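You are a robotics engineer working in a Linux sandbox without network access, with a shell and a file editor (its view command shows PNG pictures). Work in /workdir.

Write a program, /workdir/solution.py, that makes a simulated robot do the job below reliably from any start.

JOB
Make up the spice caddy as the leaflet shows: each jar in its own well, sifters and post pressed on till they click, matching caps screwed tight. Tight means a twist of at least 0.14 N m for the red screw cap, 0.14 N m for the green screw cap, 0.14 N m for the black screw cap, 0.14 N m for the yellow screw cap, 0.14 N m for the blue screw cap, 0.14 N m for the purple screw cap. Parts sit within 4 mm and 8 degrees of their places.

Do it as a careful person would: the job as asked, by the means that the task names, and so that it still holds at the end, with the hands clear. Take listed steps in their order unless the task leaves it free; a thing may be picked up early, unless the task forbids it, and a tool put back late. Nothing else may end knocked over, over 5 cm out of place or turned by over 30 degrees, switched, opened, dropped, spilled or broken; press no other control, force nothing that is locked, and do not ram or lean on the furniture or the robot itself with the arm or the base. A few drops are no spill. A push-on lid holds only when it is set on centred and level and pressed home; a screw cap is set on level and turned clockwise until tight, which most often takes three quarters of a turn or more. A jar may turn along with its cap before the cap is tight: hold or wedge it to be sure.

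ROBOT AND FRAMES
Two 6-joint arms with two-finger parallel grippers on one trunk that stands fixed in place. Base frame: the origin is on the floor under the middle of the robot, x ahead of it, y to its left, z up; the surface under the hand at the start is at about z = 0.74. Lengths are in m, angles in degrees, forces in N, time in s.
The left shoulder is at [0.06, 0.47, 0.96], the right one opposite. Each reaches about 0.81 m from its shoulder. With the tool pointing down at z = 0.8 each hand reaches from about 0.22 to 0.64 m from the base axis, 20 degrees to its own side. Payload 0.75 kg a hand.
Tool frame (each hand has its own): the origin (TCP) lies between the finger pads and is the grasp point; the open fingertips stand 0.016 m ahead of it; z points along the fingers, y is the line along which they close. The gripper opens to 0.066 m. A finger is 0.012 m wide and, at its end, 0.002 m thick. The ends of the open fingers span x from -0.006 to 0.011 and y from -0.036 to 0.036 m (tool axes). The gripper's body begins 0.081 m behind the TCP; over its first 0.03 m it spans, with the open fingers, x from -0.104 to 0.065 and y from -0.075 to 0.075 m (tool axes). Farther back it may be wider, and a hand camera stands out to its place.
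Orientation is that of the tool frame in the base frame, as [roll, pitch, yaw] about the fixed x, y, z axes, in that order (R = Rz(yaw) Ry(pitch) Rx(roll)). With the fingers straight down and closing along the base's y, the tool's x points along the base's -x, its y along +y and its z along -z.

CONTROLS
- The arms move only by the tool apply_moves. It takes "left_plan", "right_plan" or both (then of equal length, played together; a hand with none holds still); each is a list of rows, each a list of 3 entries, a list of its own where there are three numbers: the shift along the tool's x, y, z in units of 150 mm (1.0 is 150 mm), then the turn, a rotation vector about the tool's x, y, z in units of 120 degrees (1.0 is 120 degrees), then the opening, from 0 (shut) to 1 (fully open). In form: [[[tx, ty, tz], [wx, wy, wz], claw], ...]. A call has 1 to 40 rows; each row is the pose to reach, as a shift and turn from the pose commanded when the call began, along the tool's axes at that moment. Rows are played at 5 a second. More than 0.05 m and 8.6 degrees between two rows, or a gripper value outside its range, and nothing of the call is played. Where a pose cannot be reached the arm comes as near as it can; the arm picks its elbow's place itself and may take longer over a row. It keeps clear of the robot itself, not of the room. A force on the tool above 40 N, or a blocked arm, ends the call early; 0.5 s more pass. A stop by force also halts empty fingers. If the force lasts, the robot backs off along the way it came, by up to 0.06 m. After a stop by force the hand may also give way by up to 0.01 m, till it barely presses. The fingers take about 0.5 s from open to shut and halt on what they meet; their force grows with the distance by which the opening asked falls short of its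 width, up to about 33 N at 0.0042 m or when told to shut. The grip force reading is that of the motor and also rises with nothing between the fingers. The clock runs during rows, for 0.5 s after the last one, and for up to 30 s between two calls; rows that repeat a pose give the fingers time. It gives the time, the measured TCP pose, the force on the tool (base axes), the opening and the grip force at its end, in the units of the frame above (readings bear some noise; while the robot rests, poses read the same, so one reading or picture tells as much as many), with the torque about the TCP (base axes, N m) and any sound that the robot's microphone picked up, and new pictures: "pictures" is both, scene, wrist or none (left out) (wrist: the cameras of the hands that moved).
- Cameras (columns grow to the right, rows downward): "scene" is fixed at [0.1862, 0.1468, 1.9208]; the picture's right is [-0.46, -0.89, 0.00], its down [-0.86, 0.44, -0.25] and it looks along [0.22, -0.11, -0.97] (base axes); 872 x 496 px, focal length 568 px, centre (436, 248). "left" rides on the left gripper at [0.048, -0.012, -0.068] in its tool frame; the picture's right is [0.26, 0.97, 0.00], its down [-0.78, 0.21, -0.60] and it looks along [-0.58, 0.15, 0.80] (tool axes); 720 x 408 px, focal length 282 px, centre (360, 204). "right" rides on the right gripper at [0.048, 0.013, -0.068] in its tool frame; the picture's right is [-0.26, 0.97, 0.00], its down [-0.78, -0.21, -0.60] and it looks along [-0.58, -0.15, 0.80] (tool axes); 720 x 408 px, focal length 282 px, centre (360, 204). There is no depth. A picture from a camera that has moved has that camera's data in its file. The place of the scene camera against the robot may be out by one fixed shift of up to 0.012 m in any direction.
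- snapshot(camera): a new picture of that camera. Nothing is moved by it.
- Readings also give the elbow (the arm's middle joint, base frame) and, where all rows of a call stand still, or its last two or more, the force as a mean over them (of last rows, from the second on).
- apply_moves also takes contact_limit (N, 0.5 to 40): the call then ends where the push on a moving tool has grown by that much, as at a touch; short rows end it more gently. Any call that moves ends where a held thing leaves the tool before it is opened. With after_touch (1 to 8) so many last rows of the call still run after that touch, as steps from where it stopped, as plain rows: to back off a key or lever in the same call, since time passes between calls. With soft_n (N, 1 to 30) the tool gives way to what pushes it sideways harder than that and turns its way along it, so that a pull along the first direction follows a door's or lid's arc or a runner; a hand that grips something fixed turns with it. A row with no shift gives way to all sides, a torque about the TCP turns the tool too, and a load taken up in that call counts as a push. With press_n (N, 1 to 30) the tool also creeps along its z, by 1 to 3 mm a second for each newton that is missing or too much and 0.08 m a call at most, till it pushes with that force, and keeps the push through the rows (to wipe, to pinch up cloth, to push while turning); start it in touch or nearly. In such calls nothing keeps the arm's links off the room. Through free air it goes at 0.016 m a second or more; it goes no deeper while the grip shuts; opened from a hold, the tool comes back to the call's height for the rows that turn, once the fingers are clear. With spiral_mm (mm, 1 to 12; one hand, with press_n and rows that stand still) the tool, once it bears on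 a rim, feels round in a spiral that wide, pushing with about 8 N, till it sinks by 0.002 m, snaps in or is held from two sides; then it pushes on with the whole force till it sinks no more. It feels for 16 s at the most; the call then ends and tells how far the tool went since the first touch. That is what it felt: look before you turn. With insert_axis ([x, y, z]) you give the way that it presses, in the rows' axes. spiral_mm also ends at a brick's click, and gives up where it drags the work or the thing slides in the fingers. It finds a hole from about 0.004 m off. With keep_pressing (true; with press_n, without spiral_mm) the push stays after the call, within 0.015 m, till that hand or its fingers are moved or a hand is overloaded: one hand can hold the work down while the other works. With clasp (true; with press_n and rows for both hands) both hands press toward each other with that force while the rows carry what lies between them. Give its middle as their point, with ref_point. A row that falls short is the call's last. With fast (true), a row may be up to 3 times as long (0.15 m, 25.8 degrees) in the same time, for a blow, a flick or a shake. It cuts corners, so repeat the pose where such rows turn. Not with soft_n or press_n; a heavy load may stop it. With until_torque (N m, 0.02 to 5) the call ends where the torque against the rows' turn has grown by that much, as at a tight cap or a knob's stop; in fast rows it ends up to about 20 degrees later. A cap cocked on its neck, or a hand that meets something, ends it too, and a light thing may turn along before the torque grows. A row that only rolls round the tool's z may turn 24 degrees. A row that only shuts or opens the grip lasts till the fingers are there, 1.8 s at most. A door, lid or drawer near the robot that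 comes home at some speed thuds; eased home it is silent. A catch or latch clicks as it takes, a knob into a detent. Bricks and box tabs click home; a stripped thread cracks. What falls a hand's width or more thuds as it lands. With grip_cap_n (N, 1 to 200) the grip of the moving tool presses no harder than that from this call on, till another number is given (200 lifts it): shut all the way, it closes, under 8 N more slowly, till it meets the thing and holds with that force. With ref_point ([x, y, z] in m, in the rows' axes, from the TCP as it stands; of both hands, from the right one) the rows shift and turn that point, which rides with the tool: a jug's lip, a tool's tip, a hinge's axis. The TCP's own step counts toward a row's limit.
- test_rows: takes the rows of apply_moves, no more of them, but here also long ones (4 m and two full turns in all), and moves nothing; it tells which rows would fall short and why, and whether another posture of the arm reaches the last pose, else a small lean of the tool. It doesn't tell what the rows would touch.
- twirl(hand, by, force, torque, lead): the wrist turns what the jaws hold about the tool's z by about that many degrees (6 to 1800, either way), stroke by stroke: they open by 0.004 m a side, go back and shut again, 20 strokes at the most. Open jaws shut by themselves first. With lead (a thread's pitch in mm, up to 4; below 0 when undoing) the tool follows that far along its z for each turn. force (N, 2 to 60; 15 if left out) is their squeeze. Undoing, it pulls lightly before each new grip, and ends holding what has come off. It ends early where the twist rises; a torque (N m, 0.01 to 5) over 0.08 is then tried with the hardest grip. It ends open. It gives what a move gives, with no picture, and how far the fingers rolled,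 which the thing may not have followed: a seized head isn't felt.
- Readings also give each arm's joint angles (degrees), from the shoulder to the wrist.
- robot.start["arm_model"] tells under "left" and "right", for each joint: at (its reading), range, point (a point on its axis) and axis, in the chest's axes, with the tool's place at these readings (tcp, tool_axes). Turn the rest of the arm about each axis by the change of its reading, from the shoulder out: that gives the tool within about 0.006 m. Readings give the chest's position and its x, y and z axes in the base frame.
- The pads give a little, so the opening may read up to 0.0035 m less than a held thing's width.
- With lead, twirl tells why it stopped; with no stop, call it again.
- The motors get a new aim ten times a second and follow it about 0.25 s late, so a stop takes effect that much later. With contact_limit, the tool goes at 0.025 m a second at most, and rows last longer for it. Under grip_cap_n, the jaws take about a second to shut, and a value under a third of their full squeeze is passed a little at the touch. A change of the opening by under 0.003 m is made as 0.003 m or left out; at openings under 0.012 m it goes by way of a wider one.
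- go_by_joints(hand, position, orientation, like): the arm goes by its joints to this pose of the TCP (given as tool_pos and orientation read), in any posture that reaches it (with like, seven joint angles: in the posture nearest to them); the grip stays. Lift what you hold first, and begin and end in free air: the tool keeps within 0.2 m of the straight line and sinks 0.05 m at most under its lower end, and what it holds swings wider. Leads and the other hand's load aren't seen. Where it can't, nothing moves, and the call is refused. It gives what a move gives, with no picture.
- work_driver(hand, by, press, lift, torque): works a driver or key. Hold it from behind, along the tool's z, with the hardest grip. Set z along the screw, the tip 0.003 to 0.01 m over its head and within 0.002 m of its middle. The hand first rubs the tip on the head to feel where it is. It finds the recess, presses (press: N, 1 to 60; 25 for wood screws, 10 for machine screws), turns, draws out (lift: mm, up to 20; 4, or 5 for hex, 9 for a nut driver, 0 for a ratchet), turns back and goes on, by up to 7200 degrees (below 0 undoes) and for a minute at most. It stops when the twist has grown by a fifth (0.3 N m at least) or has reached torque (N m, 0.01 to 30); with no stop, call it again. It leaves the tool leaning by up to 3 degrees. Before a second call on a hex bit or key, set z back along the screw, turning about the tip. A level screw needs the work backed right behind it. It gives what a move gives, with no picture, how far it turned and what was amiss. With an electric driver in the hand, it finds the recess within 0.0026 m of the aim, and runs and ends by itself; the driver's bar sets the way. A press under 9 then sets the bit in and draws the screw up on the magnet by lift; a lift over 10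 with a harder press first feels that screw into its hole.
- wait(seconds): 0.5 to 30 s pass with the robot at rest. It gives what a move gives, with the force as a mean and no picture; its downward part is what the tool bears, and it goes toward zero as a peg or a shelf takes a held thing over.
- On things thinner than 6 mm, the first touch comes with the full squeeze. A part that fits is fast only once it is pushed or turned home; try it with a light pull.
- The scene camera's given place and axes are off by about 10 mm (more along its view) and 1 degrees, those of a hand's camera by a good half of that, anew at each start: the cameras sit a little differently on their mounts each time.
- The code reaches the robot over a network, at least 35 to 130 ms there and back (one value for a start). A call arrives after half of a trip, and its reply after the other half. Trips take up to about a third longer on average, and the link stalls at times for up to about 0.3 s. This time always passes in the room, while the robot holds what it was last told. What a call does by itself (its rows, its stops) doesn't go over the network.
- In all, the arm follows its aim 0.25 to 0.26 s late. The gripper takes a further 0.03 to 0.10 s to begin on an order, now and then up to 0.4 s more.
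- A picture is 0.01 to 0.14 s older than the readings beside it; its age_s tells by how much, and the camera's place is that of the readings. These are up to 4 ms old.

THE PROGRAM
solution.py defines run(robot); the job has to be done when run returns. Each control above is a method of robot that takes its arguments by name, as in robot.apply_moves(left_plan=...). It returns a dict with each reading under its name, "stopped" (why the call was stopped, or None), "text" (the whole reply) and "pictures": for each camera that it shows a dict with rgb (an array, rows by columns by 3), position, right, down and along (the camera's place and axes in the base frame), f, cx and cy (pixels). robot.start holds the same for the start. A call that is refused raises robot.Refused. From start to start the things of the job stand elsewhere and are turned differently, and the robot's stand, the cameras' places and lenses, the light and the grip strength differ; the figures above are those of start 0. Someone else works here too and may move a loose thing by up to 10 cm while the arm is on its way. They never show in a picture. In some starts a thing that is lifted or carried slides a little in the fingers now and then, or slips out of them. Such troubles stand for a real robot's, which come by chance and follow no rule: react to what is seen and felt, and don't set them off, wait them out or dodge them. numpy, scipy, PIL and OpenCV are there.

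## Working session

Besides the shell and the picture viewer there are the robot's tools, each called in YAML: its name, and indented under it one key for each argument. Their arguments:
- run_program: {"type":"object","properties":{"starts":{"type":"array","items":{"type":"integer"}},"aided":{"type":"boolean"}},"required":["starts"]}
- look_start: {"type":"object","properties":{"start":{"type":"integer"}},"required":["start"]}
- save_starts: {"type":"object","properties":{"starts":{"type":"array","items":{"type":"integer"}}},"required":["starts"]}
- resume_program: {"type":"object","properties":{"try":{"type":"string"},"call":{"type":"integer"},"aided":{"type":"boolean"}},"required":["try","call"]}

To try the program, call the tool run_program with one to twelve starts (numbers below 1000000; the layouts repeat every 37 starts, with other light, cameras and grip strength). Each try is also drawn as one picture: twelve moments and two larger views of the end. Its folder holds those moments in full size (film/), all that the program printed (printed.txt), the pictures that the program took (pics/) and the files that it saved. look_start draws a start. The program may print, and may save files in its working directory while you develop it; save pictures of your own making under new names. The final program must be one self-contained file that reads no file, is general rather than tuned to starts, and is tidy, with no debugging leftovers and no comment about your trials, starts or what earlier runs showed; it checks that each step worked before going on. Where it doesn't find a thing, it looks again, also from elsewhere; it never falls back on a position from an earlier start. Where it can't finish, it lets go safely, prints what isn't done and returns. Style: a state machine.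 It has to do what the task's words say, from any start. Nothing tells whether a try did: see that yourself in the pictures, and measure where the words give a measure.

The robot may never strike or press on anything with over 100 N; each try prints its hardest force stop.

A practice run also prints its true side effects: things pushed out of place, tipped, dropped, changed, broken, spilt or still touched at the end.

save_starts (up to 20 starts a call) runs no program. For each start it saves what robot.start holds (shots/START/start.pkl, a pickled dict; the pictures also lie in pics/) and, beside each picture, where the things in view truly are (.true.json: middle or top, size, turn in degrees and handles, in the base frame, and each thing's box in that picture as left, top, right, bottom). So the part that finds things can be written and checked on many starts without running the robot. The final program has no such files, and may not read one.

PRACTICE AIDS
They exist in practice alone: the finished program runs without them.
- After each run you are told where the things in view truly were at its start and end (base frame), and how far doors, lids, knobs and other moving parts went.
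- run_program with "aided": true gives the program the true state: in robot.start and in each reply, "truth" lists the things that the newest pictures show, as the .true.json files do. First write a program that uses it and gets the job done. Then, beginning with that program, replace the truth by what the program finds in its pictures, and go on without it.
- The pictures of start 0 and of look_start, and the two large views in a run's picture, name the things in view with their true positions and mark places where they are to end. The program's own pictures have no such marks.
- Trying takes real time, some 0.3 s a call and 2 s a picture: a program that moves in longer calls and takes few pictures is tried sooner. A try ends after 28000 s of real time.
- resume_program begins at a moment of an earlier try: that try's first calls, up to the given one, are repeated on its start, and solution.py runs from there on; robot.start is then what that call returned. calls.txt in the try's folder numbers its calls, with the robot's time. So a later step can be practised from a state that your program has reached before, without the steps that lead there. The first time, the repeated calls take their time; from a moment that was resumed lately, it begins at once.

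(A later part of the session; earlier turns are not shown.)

```bash
cd /workdir && cat src/c_fit.py
```

```text
# ---------------------------------------------------------------- what the parts look like

# Type size of each spice's name, in mm.
TYPE_SIZE = {"caddy": dict(zip(SPICES, (13.17, 13.12, 9.85, 11.92, 13.46, 10.9))),
             "jar": dict(zip(SPICES, (8.95, 11.48, 5.94, 7.1, 8.35, 6.53))),
             "cap": dict(zip(SPICES, (9.25, 11.22, 6.27, 7.61, 8.78, 7.0)))}
LABEL_HEIGHT, LABEL_HALF, LABEL_OUT, CADDY_LABEL_ROW = 0.058, (0.0175, 0.012), 0.0224, 0.083
PROFILES = {"sifter": ((0, SIFTER_RADIUS), (SIFTER_TOP, SIFTER_RADIUS)),
            "cap": ((0, CAP_RADIUS), (CAP_TOP, CAP_RADIUS)),
            "post": POST_PROFILE,
            "neck": ((JAR_BODY, .019), (.0955, .019), (.096, .0165), (JAR_TOP, .0165))}
HEIGHTS = {"caddy": CADDY_TOP, "jar": JAR_TOP, "sifter": SIFTER_TOP, "cap": CAP_TOP, "post": POST_TOP}


def print_at(origin, across, down, pitch):
    """The map from a stencil's (x, y, 1) to points of a part."""
    return np.c_[np.r_[across, 0] * pitch, np.r_[down, 0] * pitch, np.r_[origin, 1]]


@lru_cache(None)
def prints_of(kind, name):
    flat = (1, 0, 0), (0, -1, 0)
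    if kind == "caddy":
        return [(spice, print_at((well[0], np.sign(well[1]) * CADDY_LABEL_ROW, CADDY_TOP), *flat,
                                 TYPE_SIZE[kind][spice] / 2e4)) for spice, well in WELLS.items()]
    if kind == "jar":
        front = print_at((0, -LABEL_OUT, LABEL_HEIGHT), (1, 0, 0), -UP, TYPE_SIZE[kind][name] / 2e4)
        return [(name, frame(turn(2, k * np.pi / 2)) @ front) for k in range(4)]
    if kind == "cap":
        return [(name, print_at(UP * (CAP_TOP + 0.001), *flat, TYPE_SIZE[kind][name] / 2e4))]
    return [(DOTS, print_at(UP * SIFTER_TOP, *flat, 0.001))] if kind == "sifter" else []


def label_outline(eye):
    """Points and tangents along the borders of those of a jar's labels that face the eye."""
    along = np.linspace(-0.8, 0.8, 7)
    spots = np.r_[grid(along, (-1, 1)), grid((-1, 1), along[::2])] * LABEL_HALF
    points = np.c_[spots[:, 0], np.full(len(spots), -LABEL_OUT), spots[:, 1] + LABEL_HEIGHT]
    tangents = np.eye(3)[[0] * 14 + [2] * 8]
    faces = turn(2, np.arange(4) * np.pi / 2)
    faces = faces[(unit(eye - faces @ (0, -LABEL_OUT, LABEL_HEIGHT)) * faces[:, :, 1]).sum(1) < -0.25]
    return [(v @ faces.transpose(0, 2, 1)).reshape(-1, 3) for v in (points, tangents)]


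def turned_outline(profile, eye):
    """Points and tangents of the visible contour of a part that is round about its z."""
    z, r = np.array(profile).T
    bearing, distance = np.arctan2(eye[1], eye[0]), np.hypot(eye[0], eye[1]) + 1e-9
    run = np.r_[0, np.cumsum(np.hypot(np.diff(z), np.diff(r)))]
    heights = np.interp(np.arange(0.002, run[-1] - 0.001, 0.004), run, z)
    radii, slopes = np.interp(heights, z, r), (np.diff(r) / np.diff(z))[np.searchsorted(z, heights) - 1]
    grazing = (radii + slopes * (eye[2] - heights)) / distance
    side = abs(grazing) < 0.98
    points, tangents = [], []
    for sign in (1, -1):
        out = turn(2, bearing + sign * np.arccos(grazing[side]))[:, :, 0]
        points.append(out * radii[side, None] + UP * heights[side, None])
        tangents.append(out * slopes[side, None] + UP)
    around = turn(2, np.arange(32) * np.pi / 16)
    for k in (0, -1) if r[-1] > 0.005 else (0,):
        points.append(around[:, :, 0] * r[k] + UP * z[k])
        tangents.append(around[:, :, 1])
    points, tangents = np.concatenate(points), np.concatenate(tangents)
    rays = points[:, None] + unit(eye - points)[:, None] * np.geomspace(0.002, 0.16, 24)[:, None]
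    inside = norm(rays[..., :2], axis=2) < np.interp(rays[..., 2], z, r, 0, 0) - 0.0001
    return points[~inside.any(1)], tangents[~inside.any(1)]


def outline_of(kind, eye):
    if kind != "jar":
        return turned_outline(PROFILES[kind], eye)
    points, tangents = turned_outline(PROFILES["neck"], eye)
    beyond = (points[:, 2] > 0.09) & (unit(points[:, :2]) @ unit(eye[:2]) < 0.3)
    return [np.r_[a, b[beyond]] for a, b in zip(label_outline(eye), (points, tangents))]


@lru_cache(None)
def hull_of(kind):
    """Points spread over a part's surface."""
    if kind == "caddy":
        points = grid(np.linspace(-1, 1, 17), np.linspace(-1, 1, 13), (0.15, 1))
        return points[abs(points[:, :2]).max(1) == 1] * np.r_[CADDY_HALF, CADDY_TOP]
    if kind == "leaflet":
        return grid((0,), (-1.05, 1.05), (0, 2)) * (0, *LEAFLET_HALF[::-1]) @ turn(1, LEAFLET_LEAN).T
    if kind == "jar":
        body = grid((-1, 0, 1), (-1, 0, 1), np.linspace(0, 1, 4)) * (JAR_HALF, JAR_HALF, JAR_BODY)
        return np.r_[body, hull_of("neck")]
    z, r = np.array(PROFILES[kind]).T
    heights = np.linspace(z[0], z[-1], 2 + int((z[-1] - z[0]) / 0.012))
    around = turn(2, np.arange(12) * np.pi / 6)[:, :, 0]
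    return np.concatenate([around * np.interp(h, z, r) + UP * h for h in heights])


def centre_of(kind, pose):
    return carry(pose, UP * HEIGHTS[kind] / 2)


def floor_of(kind, pose):
    """The height of a part's lowest point above the table."""
    return carry(pose, hull_of(kind))[..., 2].min(-1) - TABLE


# ---------------------------------------------------------------- views and pose fitting

FINGER_SECTIONS = ((0.016, -0.004, 0.008, 0.003), (0.0, -0.012, 0.012, 0.010),
                   (-0.02, -0.02, 0.02, 0.02), (-0.04, -0.026, 0.024, 0.03),
                   (-0.055, -0.03, 0.027, 0.034), (-0.08, -0.03, 0.027, 0.036))
LINEAR = np.float32((np.arange(256) / 255) ** 2.2)


class View:
    """A hand camera's picture, with the arm's readings at the time."""

    def __init__(self, arm, picture):
        self.arm, self.read, self.width = arm, arm.read, arm.width
        self.rgb = np.ascontiguousarray(picture["rgb"], np.uint8)
        self.lens = np.array([[picture["f"], 0, picture["cx"] - 0.5],
                              [0, picture["f"], picture["cy"] - 0.5], [0, 0, 1]])
        self.grey = LINEAR[self.rgb] @ np.float32([0.3, 0.45, 0.25])
        self.words = self.dots = None
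        self.place()

    def place(self):
        """Works out where the camera was, and which pixels the fingers leave free."""
        self.tool = self.arm.tool_at(self.read)
        self.camera = self.tool @ self.arm.mount
        self.free = np.zeros(self.grey.shape, np.uint8)
        self.free[2:-2, 2:-2] = 1
        for sign in (1, -1):
            corners = [(x, sign * (self.width / 2 + y), z) for z, *xs, thick in FINGER_SECTIONS
                       for x in xs for y in (0, 1.3 * thick)]
            pixels = self.project(inv(self.arm.mount), corners)
            cv2.fillConvexPoly(self.free, cv2.convexHull(np.int32(pixels)), 0)

    def project(self, in_camera, points):
        points = carry(in_camera, points)
        return points[..., :2] / np.maximum(points[..., 2:], 0.004) * self.lens[0, 0] + self.lens[:2, 2]

    def rays(self, pixels):
        return np.c_[pixels, np.ones(len(pixels))] @ (self.camera[:3, :3] @ inv(self.lens)).T

    def shows(self, pixels):
        x, y = np.int32(np.clip(pixels, 0, np.array(self.free.shape[::-1]) - 1)).T
        return self.free[y, x] > 0


class Evidence:
    """Demands on a part's pose from one view: each point is to project onto a line."""

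    def __init__(self, view):
        self.view, self.rows = view, np.zeros((0, 7))
        self.prints = self.prints_due = self.edges = self.edges_due = 0

    def add(self, points, normals, pixels, weight):
        rows = np.c_[points, normals, (normals * pixels).sum(1), np.full(len(points), weight)]
        self.rows = np.r_[self.rows, rows]

    def linearised(self, in_camera):
        """Weighted misses, and their change with a twist of the part in the camera's frame."""
        points, normals, lines, weights = np.split(self.rows, (3, 5, 6), axis=1)
        misses = (normals * self.view.project(in_camera, points)).sum(1) - lines[:, 0]
        p = carry(in_camera, points)
        scale = self.view.lens[0, 0] / np.maximum(p[:, 2:], 0.004)
        pull = np.c_[normals, -(normals * p[:, :2]).sum(1) / p[:, 2]] * scale
        weights = weights / np.hypot(0.25, 0.00015 * scale)
        return misses * weights[:, 0], np.c_[np.cross(p, pull), pull] * weights


def match_print(found, in_camera, name, layout, reach):
    view, half = found.view, stencil(name)[1]
    plane = in_camera[:3] @ layout
    homography = view.lens @ plane
    spots = np.array([(-1, -1), (1, -1), (1, 1), (-1, 1)]) * 4 if name == DOTS else \
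        np.array([(-1, 0), (1, 0)]) * (half[0] // 2)
    part = half - abs(spots[0])
    if plane[2, 2] < 0.03 or unit(np.cross(plane[:, 0], plane[:, 1])) @ unit(plane[:, 2]) < 0.2:
        return
    spots = [s for s in spots
             if view.shows(mapped(homography, s + grid((-.9, 0, .9), (-.9, .9)) * part)).all()]
    ends = mapped(homography, [(0, 0), (1, 0), (0, 1)])
    stretch = norm(inv((ends[1:] - ends[0]).T), axis=1)
    if not spots or stretch[0] > (1.6 if name == DOTS else 4) or stretch[1] > (1.6 if name == DOTS else 5):
        return
    margin = np.int32(np.clip(stretch * reach, 3, 40))
    model = as_seen(name, homography, view.arm.blur)
    maps = []
    for spot in spots:
        x, y = half + spot - part
        piece = model[y:y + 2 * part[1] + 1, x:x + 2 * part[0] + 1]
        window = cut_out(view.grey, homography @ slide(*spot), part + margin)
        maps.append(cv2.matchTemplate(window, piece, cv2.TM_CCOEFF_NORMED))
    score, common = peak_of(sum(cv2.dilate(m, None) + m for m in maps) / (2 * len(maps)))
    share = 0.25 if name == DOTS else 0.5
    found.prints_due += share * len(spots)
    corner = np.maximum(np.int32(np.round(common)) - 3, 0)
    for spot, scores in zip(spots, maps):
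        best, at = peak_of(scores[corner[1]:corner[1] + 7, corner[0]:corner[0] + 7])
        if min(score, best) > 0.62:
            pixel = mapped(homography, spot + corner + at - margin)
            found.add([(layout @ np.r_[spot, 1])[:3]] * 2, np.eye(2), np.array([pixel] * 2), 2 * share)
            found.prints += share * min(1.0, (best - 0.55) / 0.3)


def colour_steps(colour):
    """How sharply the colour changes along each search line; hue counts more than shade."""
    change = (colour[:, 4:] - colour[:, :-4]) / (colour.mean(1, keepdims=True) + 0.02)
    return norm(change - 0.5 * change.mean(2, keepdims=True), axis=2)


def redness_steps(colour):
    """How sharply each search line leaves the post's red wood, going outward."""
    redness = cv2.GaussianBlur(np.log((colour[..., 0] + 0.002) / (colour[..., 1] + 0.002)), (7, 1), 1.3)
    wood = np.clip((redness - np.percentile(redness, 75) + 0.3) / 0.2, 0, 1)
    drop = np.maximum(redness[:, :-4] - redness[:, 4:], 0) * np.pad(wood, ((0, 0), (2, 0)), "edge")[:, :-6]
    return 0.25 * np.log1p(drop / 0.1) + 0.1 * np.log1p(colour_steps(colour) / 0.1)


def match_edges(found, in_camera, kind, reach):
    view, (points, tangents) = found.view, outline_of(kind, inv(in_camera)[:3, 3])
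    pixels = view.project(in_camera, points)
    along = unit(view.project(in_camera, points + 1e-4 * tangents) - pixels)
    outward = pixels - view.project(in_camera, UP * np.clip(points, 0.012, HEIGHTS[kind] - 0.012))
    normals = along[:, ::-1] * (1, -1)
    normals[(normals * outward).sum(1) < 0] *= -1
    seen = view.shows(pixels + 4 * normals) & view.shows(pixels - 4 * normals)
    if not seen.any():
        return
    points, pixels, along, normals = points[seen], pixels[seen], along[seen], normals[seen]
    steps = np.arange(-reach - 2, reach + 2.1, 0.5)
    line = pixels[:, None] + normals[:, None] * steps[:, None]
    colour = sum(LINEAR[cv2.remap(view.rgb, np.float32(line + along[:, None] * aside), None,
                                  cv2.INTER_LINEAR, borderMode=cv2.BORDER_REPLICATE)]
                 for aside in (-1.5, -0.5, 0.5, 1.5)) / 4
    strength, steps = (redness_steps if kind == "post" else colour_steps)(colour), steps[2:-2]
    peaks = (strength[:, 1:-1] >= strength[:, 2:]) & (strength[:, 1:-1] > strength[:, :-2])
    best = 1 + (peaks * strength[:, 1:-1] * np.exp(-0.5 * (steps[1:-1] / reach) ** 2)).argmax(1)
    before, top, after = (strength[np.arange(len(best)), best + k] for k in (-1, 0, 1))
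    good = peaks.any(1) & (top > 0.09)
    offsets = steps[best] + 0.25 * (before - after) / np.minimum(before + after - 2 * top, -1e-6)
    found.add(points[good], normals[good], (pixels + normals * offsets[:, None])[good], 0.35)
    close = abs(offsets) < max(1.2, 0.0006 * view.lens[0, 0] / max(centre_of(kind, in_camera)[2], 0.05))
    found.edges += (np.minimum(1, top / 0.2) * good * close).sum()
    found.edges_due += len(good)


def evidence_of(view, kind, name, pose, reach):
    """Looks for a part's prints and outline within reach (mm) of where the pose puts them."""
    found, in_camera = Evidence(view), inv(view.camera) @ pose
    if kind != "caddy" and not view.shows(view.project(in_camera, hull_of(kind))).any():
        return found
    depth = max(centre_of(kind, in_camera)[2], 0.12 if kind == "caddy" else 0.07)
    pixels = max(2, round(reach * 0.001 * view.lens[0, 0] / depth))
    for word, layout in prints_of(kind, name):
        match_print(found, in_camera, word, layout, pixels)
    if kind == "post" or (kind != "caddy" and reach <= 4 and (found.prints or not found.prints_due)):
        match_edges(found, in_camera, kind, pixels)
    return found


def adjoint(pose):
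    rotation = pose[:3, :3]
    return np.block([[rotation, np.zeros((3, 3))], [np.cross(pose[:3, 3], rotation.T).T, rotation]])


LOOSE = np.array([0.15, 0.15, 0.3, 0.02, 0.02, 0.02])
FLAT = np.array([1e-4, 1e-4, 0.3, 0.02, 0.02, 1e-5])


def solve_pose(evidence, pose, prior, axes, spread, slack=1.0):
    """The pose that suits the evidence and lies within spread of the prior in the frame axes."""
    evidence = [e for e in evidence if len(e.rows)]
    for _ in range(3):
        lhs = np.diag(spread ** -2.0)
        rhs = -lhs @ to_twist(inv(axes) @ pose @ inv(prior) @ axes)
        for e in evidence:
            misses, slopes = e.linearised(inv(e.view.camera) @ pose)
            slopes = slopes @ adjoint(inv(e.view.camera) @ axes)
            trusted = slopes.T / (1 + (misses / (1.5 * slack)) ** 2)
            lhs, rhs = lhs + trusted @ slopes, rhs - trusted @ misses
        pose = axes @ from_twist(np.linalg.solve(lhs, rhs)) @ inv(axes) @ pose
    return pose


class Fit:
    """A part's pose, refined against some views, and how well they bear it out."""

    def __init__(self, views, kind, name, prior, reaches=(5, 3, 2), spread=LOOSE, axes=None):
        if axes is None:
            axes = frame(origin=centre_of(kind, prior))
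        self.kind, self.name, self.pose = kind, name, prior
        for reach in reaches:
            self.evidence = [evidence_of(v, kind, name, self.pose, reach) for v in views]
            self.pose = solve_pose(self.evidence, self.pose, prior, axes, spread, reach / 2)
        self.prints, self.prints_due, self.edges, self.edges_due = np.sum(
            [(0, 0, 0, 0)] + [(e.prints, e.prints_due, e.edges, e.edges_due) for e in self.evidence], 0)
        self.witnesses = sum(e.prints > 0.3 or e.edges > 15 for e in self.evidence)
        self.outline = self.edges / (self.edges_due + 5)
        self.support = self.prints + (self.edges - 0.3 * self.edges_due) / 20


def calibrate(arms, poses, sightings):
    """Adjusts the arms' errors and the parts' poses together; the first pose is the caddy's.

    sightings holds pairs of an index into poses and the evidence of one view.
    """
    size = len(ERROR_SPREAD)
    first = {arm: size * i for i, arm in enumerate(arms)}
    spread = np.r_[np.tile(ERROR_SPREAD, len(arms)), FLAT * 10, np.tile(LOOSE, len(poses) - 1)]
    for slack in (30, 8, 3, 1.5, 1.5):
        lhs, rhs, cameras = np.diag(spread ** -2.0), np.zeros(len(spread)), {}
        rhs[:size * len(arms)] = np.concatenate([-arm.errors / ERROR_SPREAD ** 2 for arm in arms])
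        for index, e in sightings:
            arm = e.view.arm
            if e.view not in cameras:
                camera = arm.camera_at(e.view.read, arm.errors)
                cameras[e.view] = camera, np.transpose(
                    [to_twist(inv(arm.camera_at(e.view.read, arm.errors + step)) @ camera) * 1e5
                     for step in np.eye(size) * 1e-5])
            camera, by_errors = cameras[e.view]
            misses, slopes = e.linearised(inv(camera) @ poses[index])
            slopes = slopes @ np.c_[by_errors, adjoint(inv(camera) @ frame(origin=poses[index][:3, 3]))]
            trusted = slopes.T / (1 + (misses / slack) ** 2)
            at = np.r_[first[arm] + np.arange(size), size * len(arms) + 6 * index + np.arange(6)]
            lhs[np.ix_(at, at)] += trusted @ slopes
            rhs[at] -= trusted @ misses
        step = np.linalg.solve(lhs, rhs)
        for arm in arms:
            arm.errors = arm.errors + step[first[arm]:first[arm] + size]
        poses = [frame(from_rotvec(v[:3]) @ pose[:3, :3], pose[:3, 3] + v[3:])
                 for pose, v in zip(poses, step[size * len(arms):].reshape(-1, 6))]
    return poses
```

```bash
cd /workdir && cat src/d_find.py src/e_arm.py
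```

```text
# ---------------------------------------------------------------- finding parts

def word_poses(view, kind, name, homography):
    """Poses of a part that put its print where a word is seen, given that the word runs level."""
    layout = next(layout for word, layout in prints_of(kind, name) if word == name)[:3]
    pitch, reach = norm(layout[:, 0]), 0.6 * stencil(name)[1][0]
    rays = view.rays(mapped(homography, [(-reach, 0), (reach, 0)]))
    if rays[:, 2].max() > -0.1:
        return []
    first, last = rays / -rays[:, 2:]
    middle = view.camera[:3, 3] + (first + last) * reach * pitch / norm(last - first)
    across, slopes = unit(last - first), rad(np.arange(-45, 136, 3))[:, None]
    downs = np.cos(slopes) * np.cross(across, UP) - np.sin(slopes) * UP
    pixels = view.project(inv(view.camera), np.r_[[middle], middle + downs * pitch])
    miss = norm(pixels[1:] - pixels[0] - homography[:2, 1], axis=1) / norm(homography[:2, 1])
    likely = (miss < 0.35) & (miss <= np.roll(miss, 1)) & (miss < np.roll(miss, -1))
    if kind != "jar":
        likely &= slopes[:, 0] < rad(50)
    a, b = unit(layout[:, :2].T)
    on_part = inv(frame(np.c_[a, b, np.cross(a, b)], layout[:, 2]))
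    return [frame(np.c_[across, down, np.cross(across, down)], middle) @ on_part for down in downs[likely]]


def explained(view, pixel, parts):
    """Whether a print of one of the parts lies at this pixel."""
    spots = [(p.pose @ layout)[:3, 2] for p in parts for _, layout in prints_of(p.kind, p.name)]
    return bool(spots) and norm(view.project(inv(view.camera), spots) - pixel, axis=1).min() < 7


def level_map(view, middle, pitch, half):
    """The map from a level grid round a point to the picture, and which cells are seen well."""
    layout = print_at(middle, (1, 0, 0), (0, 1, 0), pitch)
    homography = view.lens @ inv(view.camera)[:3] @ layout
    x, y, z = middle - view.camera[:3, 3]
    x, y = x + pitch * np.arange(-half[0], half[0] + 1), y + pitch * np.arange(-half[1], half[1] + 1)[:, None]
    ahead = x * view.camera[0, 2] + y * view.camera[1, 2] + z * view.camera[2, 2] > 0
    return homography, ahead & (x * x + y * y < 3 * z * z) & (cut_out(view.free * 255, homography, half) > 250)


def peaks_in(scores, least, apart):
    """Rows and columns of the local maxima above least, the best first."""
    tops = np.argwhere((scores > least) & (scores >= cv2.dilate(scores, np.ones((apart, apart)))))
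    return tops[np.argsort(-scores[tuple(tops.T)])]


def guesses_in(view, kind, name):
    """(score, pixel, pose) for each place in a view where the part's print seems to be."""
    if kind != "sifter":
        if view.words is None:
            view.words = read_words(view.grey, view.arm.blur)
        return [(score, homography[:2, 2], pose) for score, word, homography in view.words
                if word == name or kind == "caddy" for pose in word_poses(view, kind, word, homography)]
    if view.dots is None:
        middle = np.r_[carry(view.camera, UP * 0.15)[:2], TABLE + SIFTER_TOP + PAD / 2]
        homography, seen = level_map(view, middle, 0.001, (230, 230))
        flat = cut_out(view.grey, homography, (245, 245))
        sheet = cv2.GaussianBlur(np.pad(stencil(DOTS)[0], 10, "edge"), (0, 0), 1.0)
        yaws = rad([0, 11.25, 22.5, 33.75])
        scores = np.array([cv2.matchTemplate(flat, cut_out(sheet, slide(24, 24) @ turn(2, -yaw), (15, 15)),
                                             cv2.TM_CCOEFF_NORMED) * seen for yaw in yaws])
        view.dots = [(scores[:, row, column].max(), mapped(homography, (column - 230, row - 230)),
                      frame(turn(2, yaws[scores[:, row, column].argmax()]),
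                            middle + np.r_[column - 230, row - 230, 0] / 1000 - UP * SIFTER_TOP))
                     for row, column in peaks_in(scores.max(0), 0.6, 25)[:8]]
    return view.dots


def credible(fit):
    """Whether the fit is that of a real part which rests on something."""
    return (fit.witnesses >= 2 and fit.outline > 0.56 and (fit.prints > 0.7 or fit.kind == "post")
            and -0.005 < floor_of(fit.kind, fit.pose) < 0.135)


def find_by_print(views, kind, name, others):
    """The best supported fit of a jar, cap or sifter that is none of the other parts."""
    guesses = sorted(((score, view, pixel, pose) for view in views
                      for score, pixel, pose in guesses_in(view, kind, name)), key=lambda g: -g[0])
    fits, tried = [], 0
    for _, view, pixel, pose in guesses:
        if not -0.03 < floor_of(kind, pose) < 0.14 or explained(view, pixel, others + fits):
            continue
        fit = Fit([view], kind, name, pose, (4, 3))
        if fit.prints > 0.4:
            tried += 1
            fit = Fit(views, kind, name, fit.pose, (14, 6, 3, 2))
            apart = [norm(centre_of(kind, fit.pose) - centre_of(p.kind, p.pose)) for p in others]
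            if credible(fit) and min(apart, default=1) > 0.02:
                fits.append(fit)
        if tried > 12 or (fits and kind == "sifter"):
            break
    return max(fits, key=lambda f: f.support, default=None)


MAP_MIDDLE, MAP_PITCH, MAP_HALF = np.array([0.52, 0.1]), 0.004, (100, 180)


def table_map(views, height, parts, edges=None):
    """Log colours of a level plane: the median of the views, without the parts and cut to the table."""
    layers = []
    for view in views:
        homography, seen = level_map(view, np.r_[MAP_MIDDLE, TABLE + height], MAP_PITCH, MAP_HALF)
        covered = np.zeros_like(view.free)
        for part in parts:
            pixels = view.project(inv(view.camera) @ part.pose, hull_of(part.kind))
            cv2.fillConvexPoly(covered, cv2.convexHull(np.int32(pixels)), 255)
        layer = np.minimum(cut_out(cv2.blur(view.rgb, (3, 3)), homography, MAP_HALF), 254)
        layer[~seen | (cut_out(covered, homography, MAP_HALF) > 0)] = 255
        layers.append(layer)
    layers = np.sort(layers, 0)
    count = (layers < 255).sum(0, keepdims=True)
    colours = np.take_along_axis(layers, np.maximum(count - 1, 0) // 2, 0)[0]
    blank = count[0, :, :, 0] == 0
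    if edges:
        y, x = (np.indices(blank.shape).T * MAP_PITCH + (MAP_MIDDLE - np.multiply(MAP_HALF, MAP_PITCH))[::-1]).T
        blank |= (x < edges[0]) | (y > edges[1] + 0.01) | (y < edges[1] - TABLE_WIDTH + 0.02)
    colours[blank] = np.median(colours[~blank], 0)
    return np.log(np.float32(colours) + 3)


def best_places(image, yaws, score_of, count, apart):
    """The (score, pose on the table) at which score_of peaks on the table map, turned by each yaw."""
    half, maps = (max(MAP_HALF),) * 2, []
    for yaw in yaws:
        to_map = slide(*MAP_HALF) @ turn(2, yaw)
        turned = cv2.warpAffine(image, (to_map @ slide(-half[0], -half[1]))[:2], (2 * half[0] + 1,) * 2,
                                flags=cv2.INTER_LINEAR | cv2.WARP_INVERSE_MAP, borderMode=cv2.BORDER_REPLICATE)
        maps.append(cut_out(score_of(turned), slide(*half) @ turn(2, -yaw), MAP_HALF))
    best, which = np.max(maps, 0), np.argmax(maps, 0)
    return [(best[row, column],
             frame(turn(2, yaws[which[row, column]]),
                   np.r_[MAP_MIDDLE + (np.array([column, row]) - MAP_HALF) * MAP_PITCH, TABLE]))
            for row, column in peaks_in(best, 0, apart)[:count]]


def patch(image, x, y, size_x, size_y):
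    """At each cell, the mean over a rectangle whose middle lies (x, y) m away."""
    x, y, size_x, size_y = np.int32(np.round(np.array([x, y, size_x, size_y]) / MAP_PITCH))
    return np.roll(cv2.blur(image, (size_x | 1, size_y | 1)), (-y, -x), (0, 1))


def find_table_edges(views, parts):
    """The x of the table's front edge and the y of the wall at its left."""
    colours = table_map(views, 0, parts)
    wood = colours[..., 0] - colours[..., 2]
    edges = []
    for axis, sign, low, high, steps in ((0, 1, 0.13, 0.38, np.median(np.diff(wood[70:290], axis=1), 0)),
                                         (1, -1, 0.56, 0.81, np.median(np.diff(wood[:, 50:150], axis=0), 1))):
        places = MAP_MIDDLE[axis] + (np.arange(len(steps)) + 0.5 - MAP_HALF[axis]) * MAP_PITCH
        steps = np.maximum(sign * steps, 1e-6) * ((places > low) & (places < high))
        top = np.convolve(steps, (1, 1, 1), "same").argmax()
        edges.append(np.average(places[top - 1:top + 2], weights=steps[top - 1:top + 2]))
    return edges


def find_pads(colours):
    """The poses of the mat and the board, which the parts may lie on."""
    def framed(image):
        sides = [patch(image, *(out * (PAD_HALF + 0.005)), *size) - patch(image, *(out * (PAD_HALF - 0.005)), *size)
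                 for out in np.r_[np.eye(2), -np.eye(2)] for size in [(1 - abs(out)) * PAD_HALF * 1.8]]
        return sum(np.sqrt(norm(side, axis=2)) for side in sides) / 4
    hues = colours - 0.6 * colours.mean(2, keepdims=True)
    return [pose for score, pose in best_places(hues, rad(np.arange(-21, 22, 1.5)), framed, 2, 111) if score > 0.3]


def find_leaflet(colours):
    """The pose of the middle of the leaflet's lower edge."""
    def pale_behind(image):
        return patch(image, 0.005, 0, 0, 2 * LEAFLET_HALF[1]) - patch(image, -0.005, 0, 0, 2 * LEAFLET_HALF[1])
    places = best_places(colours[..., 2] - 0.7 * colours[..., 0], rad(np.arange(-21, 22, 1.5)), pale_behind, 30, 21)
    return next((pose for _, pose in places if 0.6 < pose[0, 3] < 0.88 and -0.2 < pose[1, 3] < 0.25), None)


def fit_post(views, guesses):
    """The best fit of the post from some guesses, each taken either way round."""
    about = frame(turn(0, np.pi), UP * POST_TOP)
    for reaches in ((10, 8, 6, 4, 3), (6, 4, 3, 2)):
        best = max((Fit(views, "post", "", pose, reaches) for guess in guesses for pose in (guess, guess @ about)),
                   key=lambda fit: fit.support)
        guesses = [best.pose @ shift(z=along) for along in (-0.005, 0.005)]
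    return best


def find_post(views, others, edges):
    """The best supported fit of the post, found as a lying dumbbell that is redder than the table."""
    def dumbbell(image):
        inside = (patch(image, 0, 0, 0.09, 0.012) + patch(image, 0.058, 0, 0.026, 0.026)
                  + patch(image, -0.058, 0, 0.026, 0.026))
        around = sum(patch(image, 0, 0.022 * side, 0.09, 0.008) + patch(image, 0.088 * side, 0, 0.02, 0.026)
                     for side in (1, -1))
        return inside / 3 - around / 4
    colours = table_map(views, 0.022, others, edges)
    redness = colours[..., 0] - colours[..., 1]
    redness = np.clip((redness - np.median(redness) - 0.03) / 0.1, 0, 1)
    for _, place in best_places(redness, rad(np.arange(0, 180, 5)), dumbbell, 3, 9):
        near = sorted(views, key=lambda v: norm(carry(v.camera, UP * 0.15) - place[:3, 3]))[:10]
        lying = place @ frame(turn(1, np.pi / 2), UP * 0.02)
        best = fit_post(near, [lying @ shift(z=along - POST_TOP / 2) for along in (-0.014, 0, 0.014)])
        if credible(best):
            return best
    return None


# ---------------------------------------------------------------- arms

# What an arm's readings may be out by: its joints, its camera's mount and its base.
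ERROR_SPREAD = np.array([.016, .008, .008, .05, .025, .035, .007, .007, .007, .004, .004, .006,
                         .004, .007, 1e-5, .004, .003, .002])
PLAY, SAG = rad([0.5, 1.45, 0.8, 0.15, 0, 0.5]) / 2, rad([0, -0.35, 0, 0, 0, 0])
STIFFNESS = np.array([2, 4.7, 3.5, 1.6, 1.6, 0.5]) / rad(1)
WIDEST = 0.066
TCP = np.zeros(3)


class Trouble(Exception):
    """A step did not work out; the job takes stock and tries again."""


def between(first, last, count):
    """Poses evenly spaced on the straight way from one to another, both included."""
    spin = to_rotvec(last[:3, :3] @ first[:3, :3].T)
    return np.array([frame(from_rotvec(spin * t) @ first[:3, :3], first[:3, 3] + (last - first)[:3, 3] * t)
                     for t in np.linspace(0, 1, count)])


def resampled(points, lengths):
    """The polyline cut into equal pieces no longer than 1, given the lengths of its sections."""
    run = np.r_[0, np.cumsum(lengths + 1e-9)]
    at = np.linspace(0, run[-1], int(run[-1]) + 2)
    return np.transpose([np.interp(at, run, column) for column in np.transpose(points)])


def in_steps(path, step):
    return resampled(path, abs(np.diff(path, axis=0)).max(1) / step)


class Arm:
    """One arm, steered by its joint readings so as to make up for its play and softness."""

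    def __init__(self, robot, side):
        self.robot, self.side, self.shoulder = robot, side, SHOULDERS[side]
        self.errors, self.blur = np.zeros(len(ERROR_SPREAD)), 0.8
        self.claw, self.held, self.in_hand, self.sounds = 1.0, None, None, ""
        self.note(robot.start)
        self.aim, self.bias = self.read, SAG
        picture = robot.start["pictures"][side]
        u, _, v = np.linalg.svd(np.c_[picture["right"], picture["down"], picture["along"]])
        self.given_mount = inv(forward(side, self.read)) @ frame(u @ v, picture["position"])

    def note(self, reply):
        roll, pitch, yaw = rad(reply[self.side + "_orientation"])
        rotation = turn(2, yaw) @ turn(1, pitch) @ turn(0, roll)
        self.read = inverse(self.side, frame(rotation, reply[self.side + "_tool_pos"]))
        self.width, self.twist = reply[self.side + "_width"], reply[self.side + "_ft_torque"][2]
        self.sounds += str(reply.get("heard") or "")
        self.reply = reply  #D

    def base(self, errors):
        return shift(*self.shoulder) @ from_twist(errors[12:]) @ shift(*-self.shoulder)

    def camera_at(self, read, errors):
        return self.base(errors) @ forward(self.side, read + errors[:6]) @ self.given_mount @ from_twist(errors[6:12])

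    def tool_at(self, read):
        return self.base(self.errors) @ forward(self.side, read + self.errors[:6])

    def joints_for(self, pose):
        return inverse(self.side, inv(self.base(self.errors)) @ pose) - self.errors[:6]

    def reaches(self, pose):
        return joint_room(self.joints_for(pose)) > 0

    def within_reach(self, pose):
        """The pose, drawn in level toward the shoulder if it is too far away."""
        wrist = carry(pose, -UP * HAND) - self.shoulder
        excess = norm(wrist[:2]) - np.sqrt(max(0.596 ** 2 - wrist[2] ** 2, 0))
        return shift(*-unit(wrist[:2]) * max(excess, 0)) @ pose

    @property
    def mount(self):
        return self.given_mount @ from_twist(self.errors[6:12])

    @property
    def pose(self):
        return self.tool_at(self.read)

    @property
    def slack(self):
        return np.clip(self.aim - self.read - self.bias, -PLAY, PLAY)

    def jacobian(self, point):
        """How each joint turns the tool and moves a point that rides with it (base axes)."""
        here, moved = self.pose, self.tool_at(self.read + np.eye(6) * 1e-5)
        return 1e5 * np.transpose([np.r_[to_rotvec(m[:3, :3] @ here[:3, :3].T), carry(m - here, point)] for m in moved])

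    def play(self, aims, **options):
        """Sends joint aims as rows. Any stop but the one asked for is trouble."""
        twists = map(to_twist, inv(forward(self.side, self.aim)) @ forward(self.side, np.array(aims)))
        rows = [[(t[3:] / 0.15).tolist(), (deg(t[:3]) / 120).tolist(), self.claw] for t in twists]
        reply = self.robot.apply_moves(**{self.side + "_plan": rows}, **options)
        self.note(reply)
        self.aim = self.read if reply["stopped"] else aims[-1]
        if reply["stopped"] and "torque" not in reply["stopped"]:
            raise Trouble(reply["stopped"])
        return reply

    def sweep(self, aims, step=0.04):
        """Goes through joint aims in rows of at most step (m)."""
        aims = in_steps(np.r_[[self.aim], aims], rad(1))
        poses = forward(self.side, aims)
        change = np.diff(poses, axis=0)
        rows = resampled(aims, np.maximum(norm(change[:, :3, 3], axis=1) / step,
                                          norm(change[:, :3, :3], axis=(1, 2)) / rad(8.2) / np.sqrt(2)))[1:]
        for part in np.array_split(rows, (len(rows) + 20) // 21):
            self.play(part)

    def learn(self, motion, gain):
        """Updates how far the aims must lie beyond the readings, given which way each joint ran."""
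        miss = self.aim - self.read - self.bias
        self.bias = self.bias + gain * (miss - np.where(motion != 0, motion * PLAY, np.clip(miss, -PLAY, PLAY)))

    def follow(self, path, step=0.04):
        path = in_steps(np.r_[[self.read], path], rad(0.5))
        slacks = [self.slack]
        for motion in np.diff(path, axis=0):
            slacks.append(np.clip(slacks[-1] + 2 * motion, -PLAY, PLAY))
        self.sweep((path + self.bias + slacks)[1:], step)
        if abs(self.read - path[-1]).max() > rad(7):
            D("short", deg(self.read - path[-1]).round(1), self.reply["text"][:300])  #D
            self.aim, self.bias = self.read, SAG
            raise Trouble("the arm fell short")
        motion = path[-1] - path[max(-len(path), -8)]
        self.learn(np.sign(motion) * (abs(motion) > rad(0.3)), 0.5)

    def glide(self, goal, step=0.025):
        path = self.joints_for(between(self.pose, self.within_reach(goal), 8)[1:])
        self.follow(np.clip(path, JOINT_LOW - rad(3), JOINT_HIGH + rad(3)), step)

    def nudge(self, goal, point, way, push=0.0):
        """One small step; the wrist makes what is too fine for the big joints."""
        before, slack, slopes = self.read, self.slack, self.jacobian(point)
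        wanted = self.joints_for(goal) - before
        motion = np.where((abs(wanted) < rad([0.25, 0.12, 0.3, 0, 0, 0])) & (wanted * slack < 0), 0, wanted)
        across = np.r_[(np.eye(3) - np.outer(way, way)) @ slopes[3:], [0.1 * way @ slopes[:3]]]
        motion[3:] += np.linalg.lstsq(across[:, 3:], across @ (wanted - motion), rcond=0.1)[0]
        self.sweep([before + motion + self.bias + np.clip(slack + 12 * motion, -PLAY, PLAY)
                    + push * way @ slopes[3:] / STIFFNESS])
        if not push:
            self.learn(np.sign(self.read - before) * (abs(self.read - before) > rad(0.15)), 0.3)

    def creep(self, goal, way, point=TCP, tolerance=0.0015, longest=0.02):
        """Steps along way to the goal, keeping a point on the line; gives how far short it stalled."""
        def offsets():
            error = carry(goal - self.pose, point)
            return error @ way, norm(error - error @ way * way)

        push, (ahead, aside) = 0.0, offsets()
        trace = []  #D
        for _ in range(22):
            if (ahead < 0.0008 and aside < tolerance) or push > 5:
                break
            step = min(max(ahead * 0.55, 0.0025), ahead, longest)
            if aside > tolerance and ahead > 0:
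                step = max(0, (ahead - 0.002) / 2)
            self.nudge(shift(*way * (step - ahead)) @ goal, point, way, push)
            before, (ahead, aside) = ahead, offsets()
            push = push + 2 if step > 0.0007 and before - ahead < step / 4 else 0.0
            trace.append("%.1f/%.1f" % (ahead * 1e3, aside * 1e3))  #D
        D("  creep", *trace, self.reply[self.side + "_contact_force"])  #D
        return ahead

    def press(self, force, point=TCP):
        """Bears straight down with about that force (N) from where the tool is."""
        load = -force * self.jacobian(point)[5] / STIFFNESS
        self.sweep([self.read + self.bias + load + np.sign(load) * PLAY * (0, 1, 1, 0, 0, 0)], 0.01)

    def open_to(self, width):
        self.claw = float(min(1, width / WIDEST))
        self.play([self.aim])

    def view(self):
        picture = self.play([self.aim], pictures="wrist")["pictures"][self.side]
        return View(self, picture)
```

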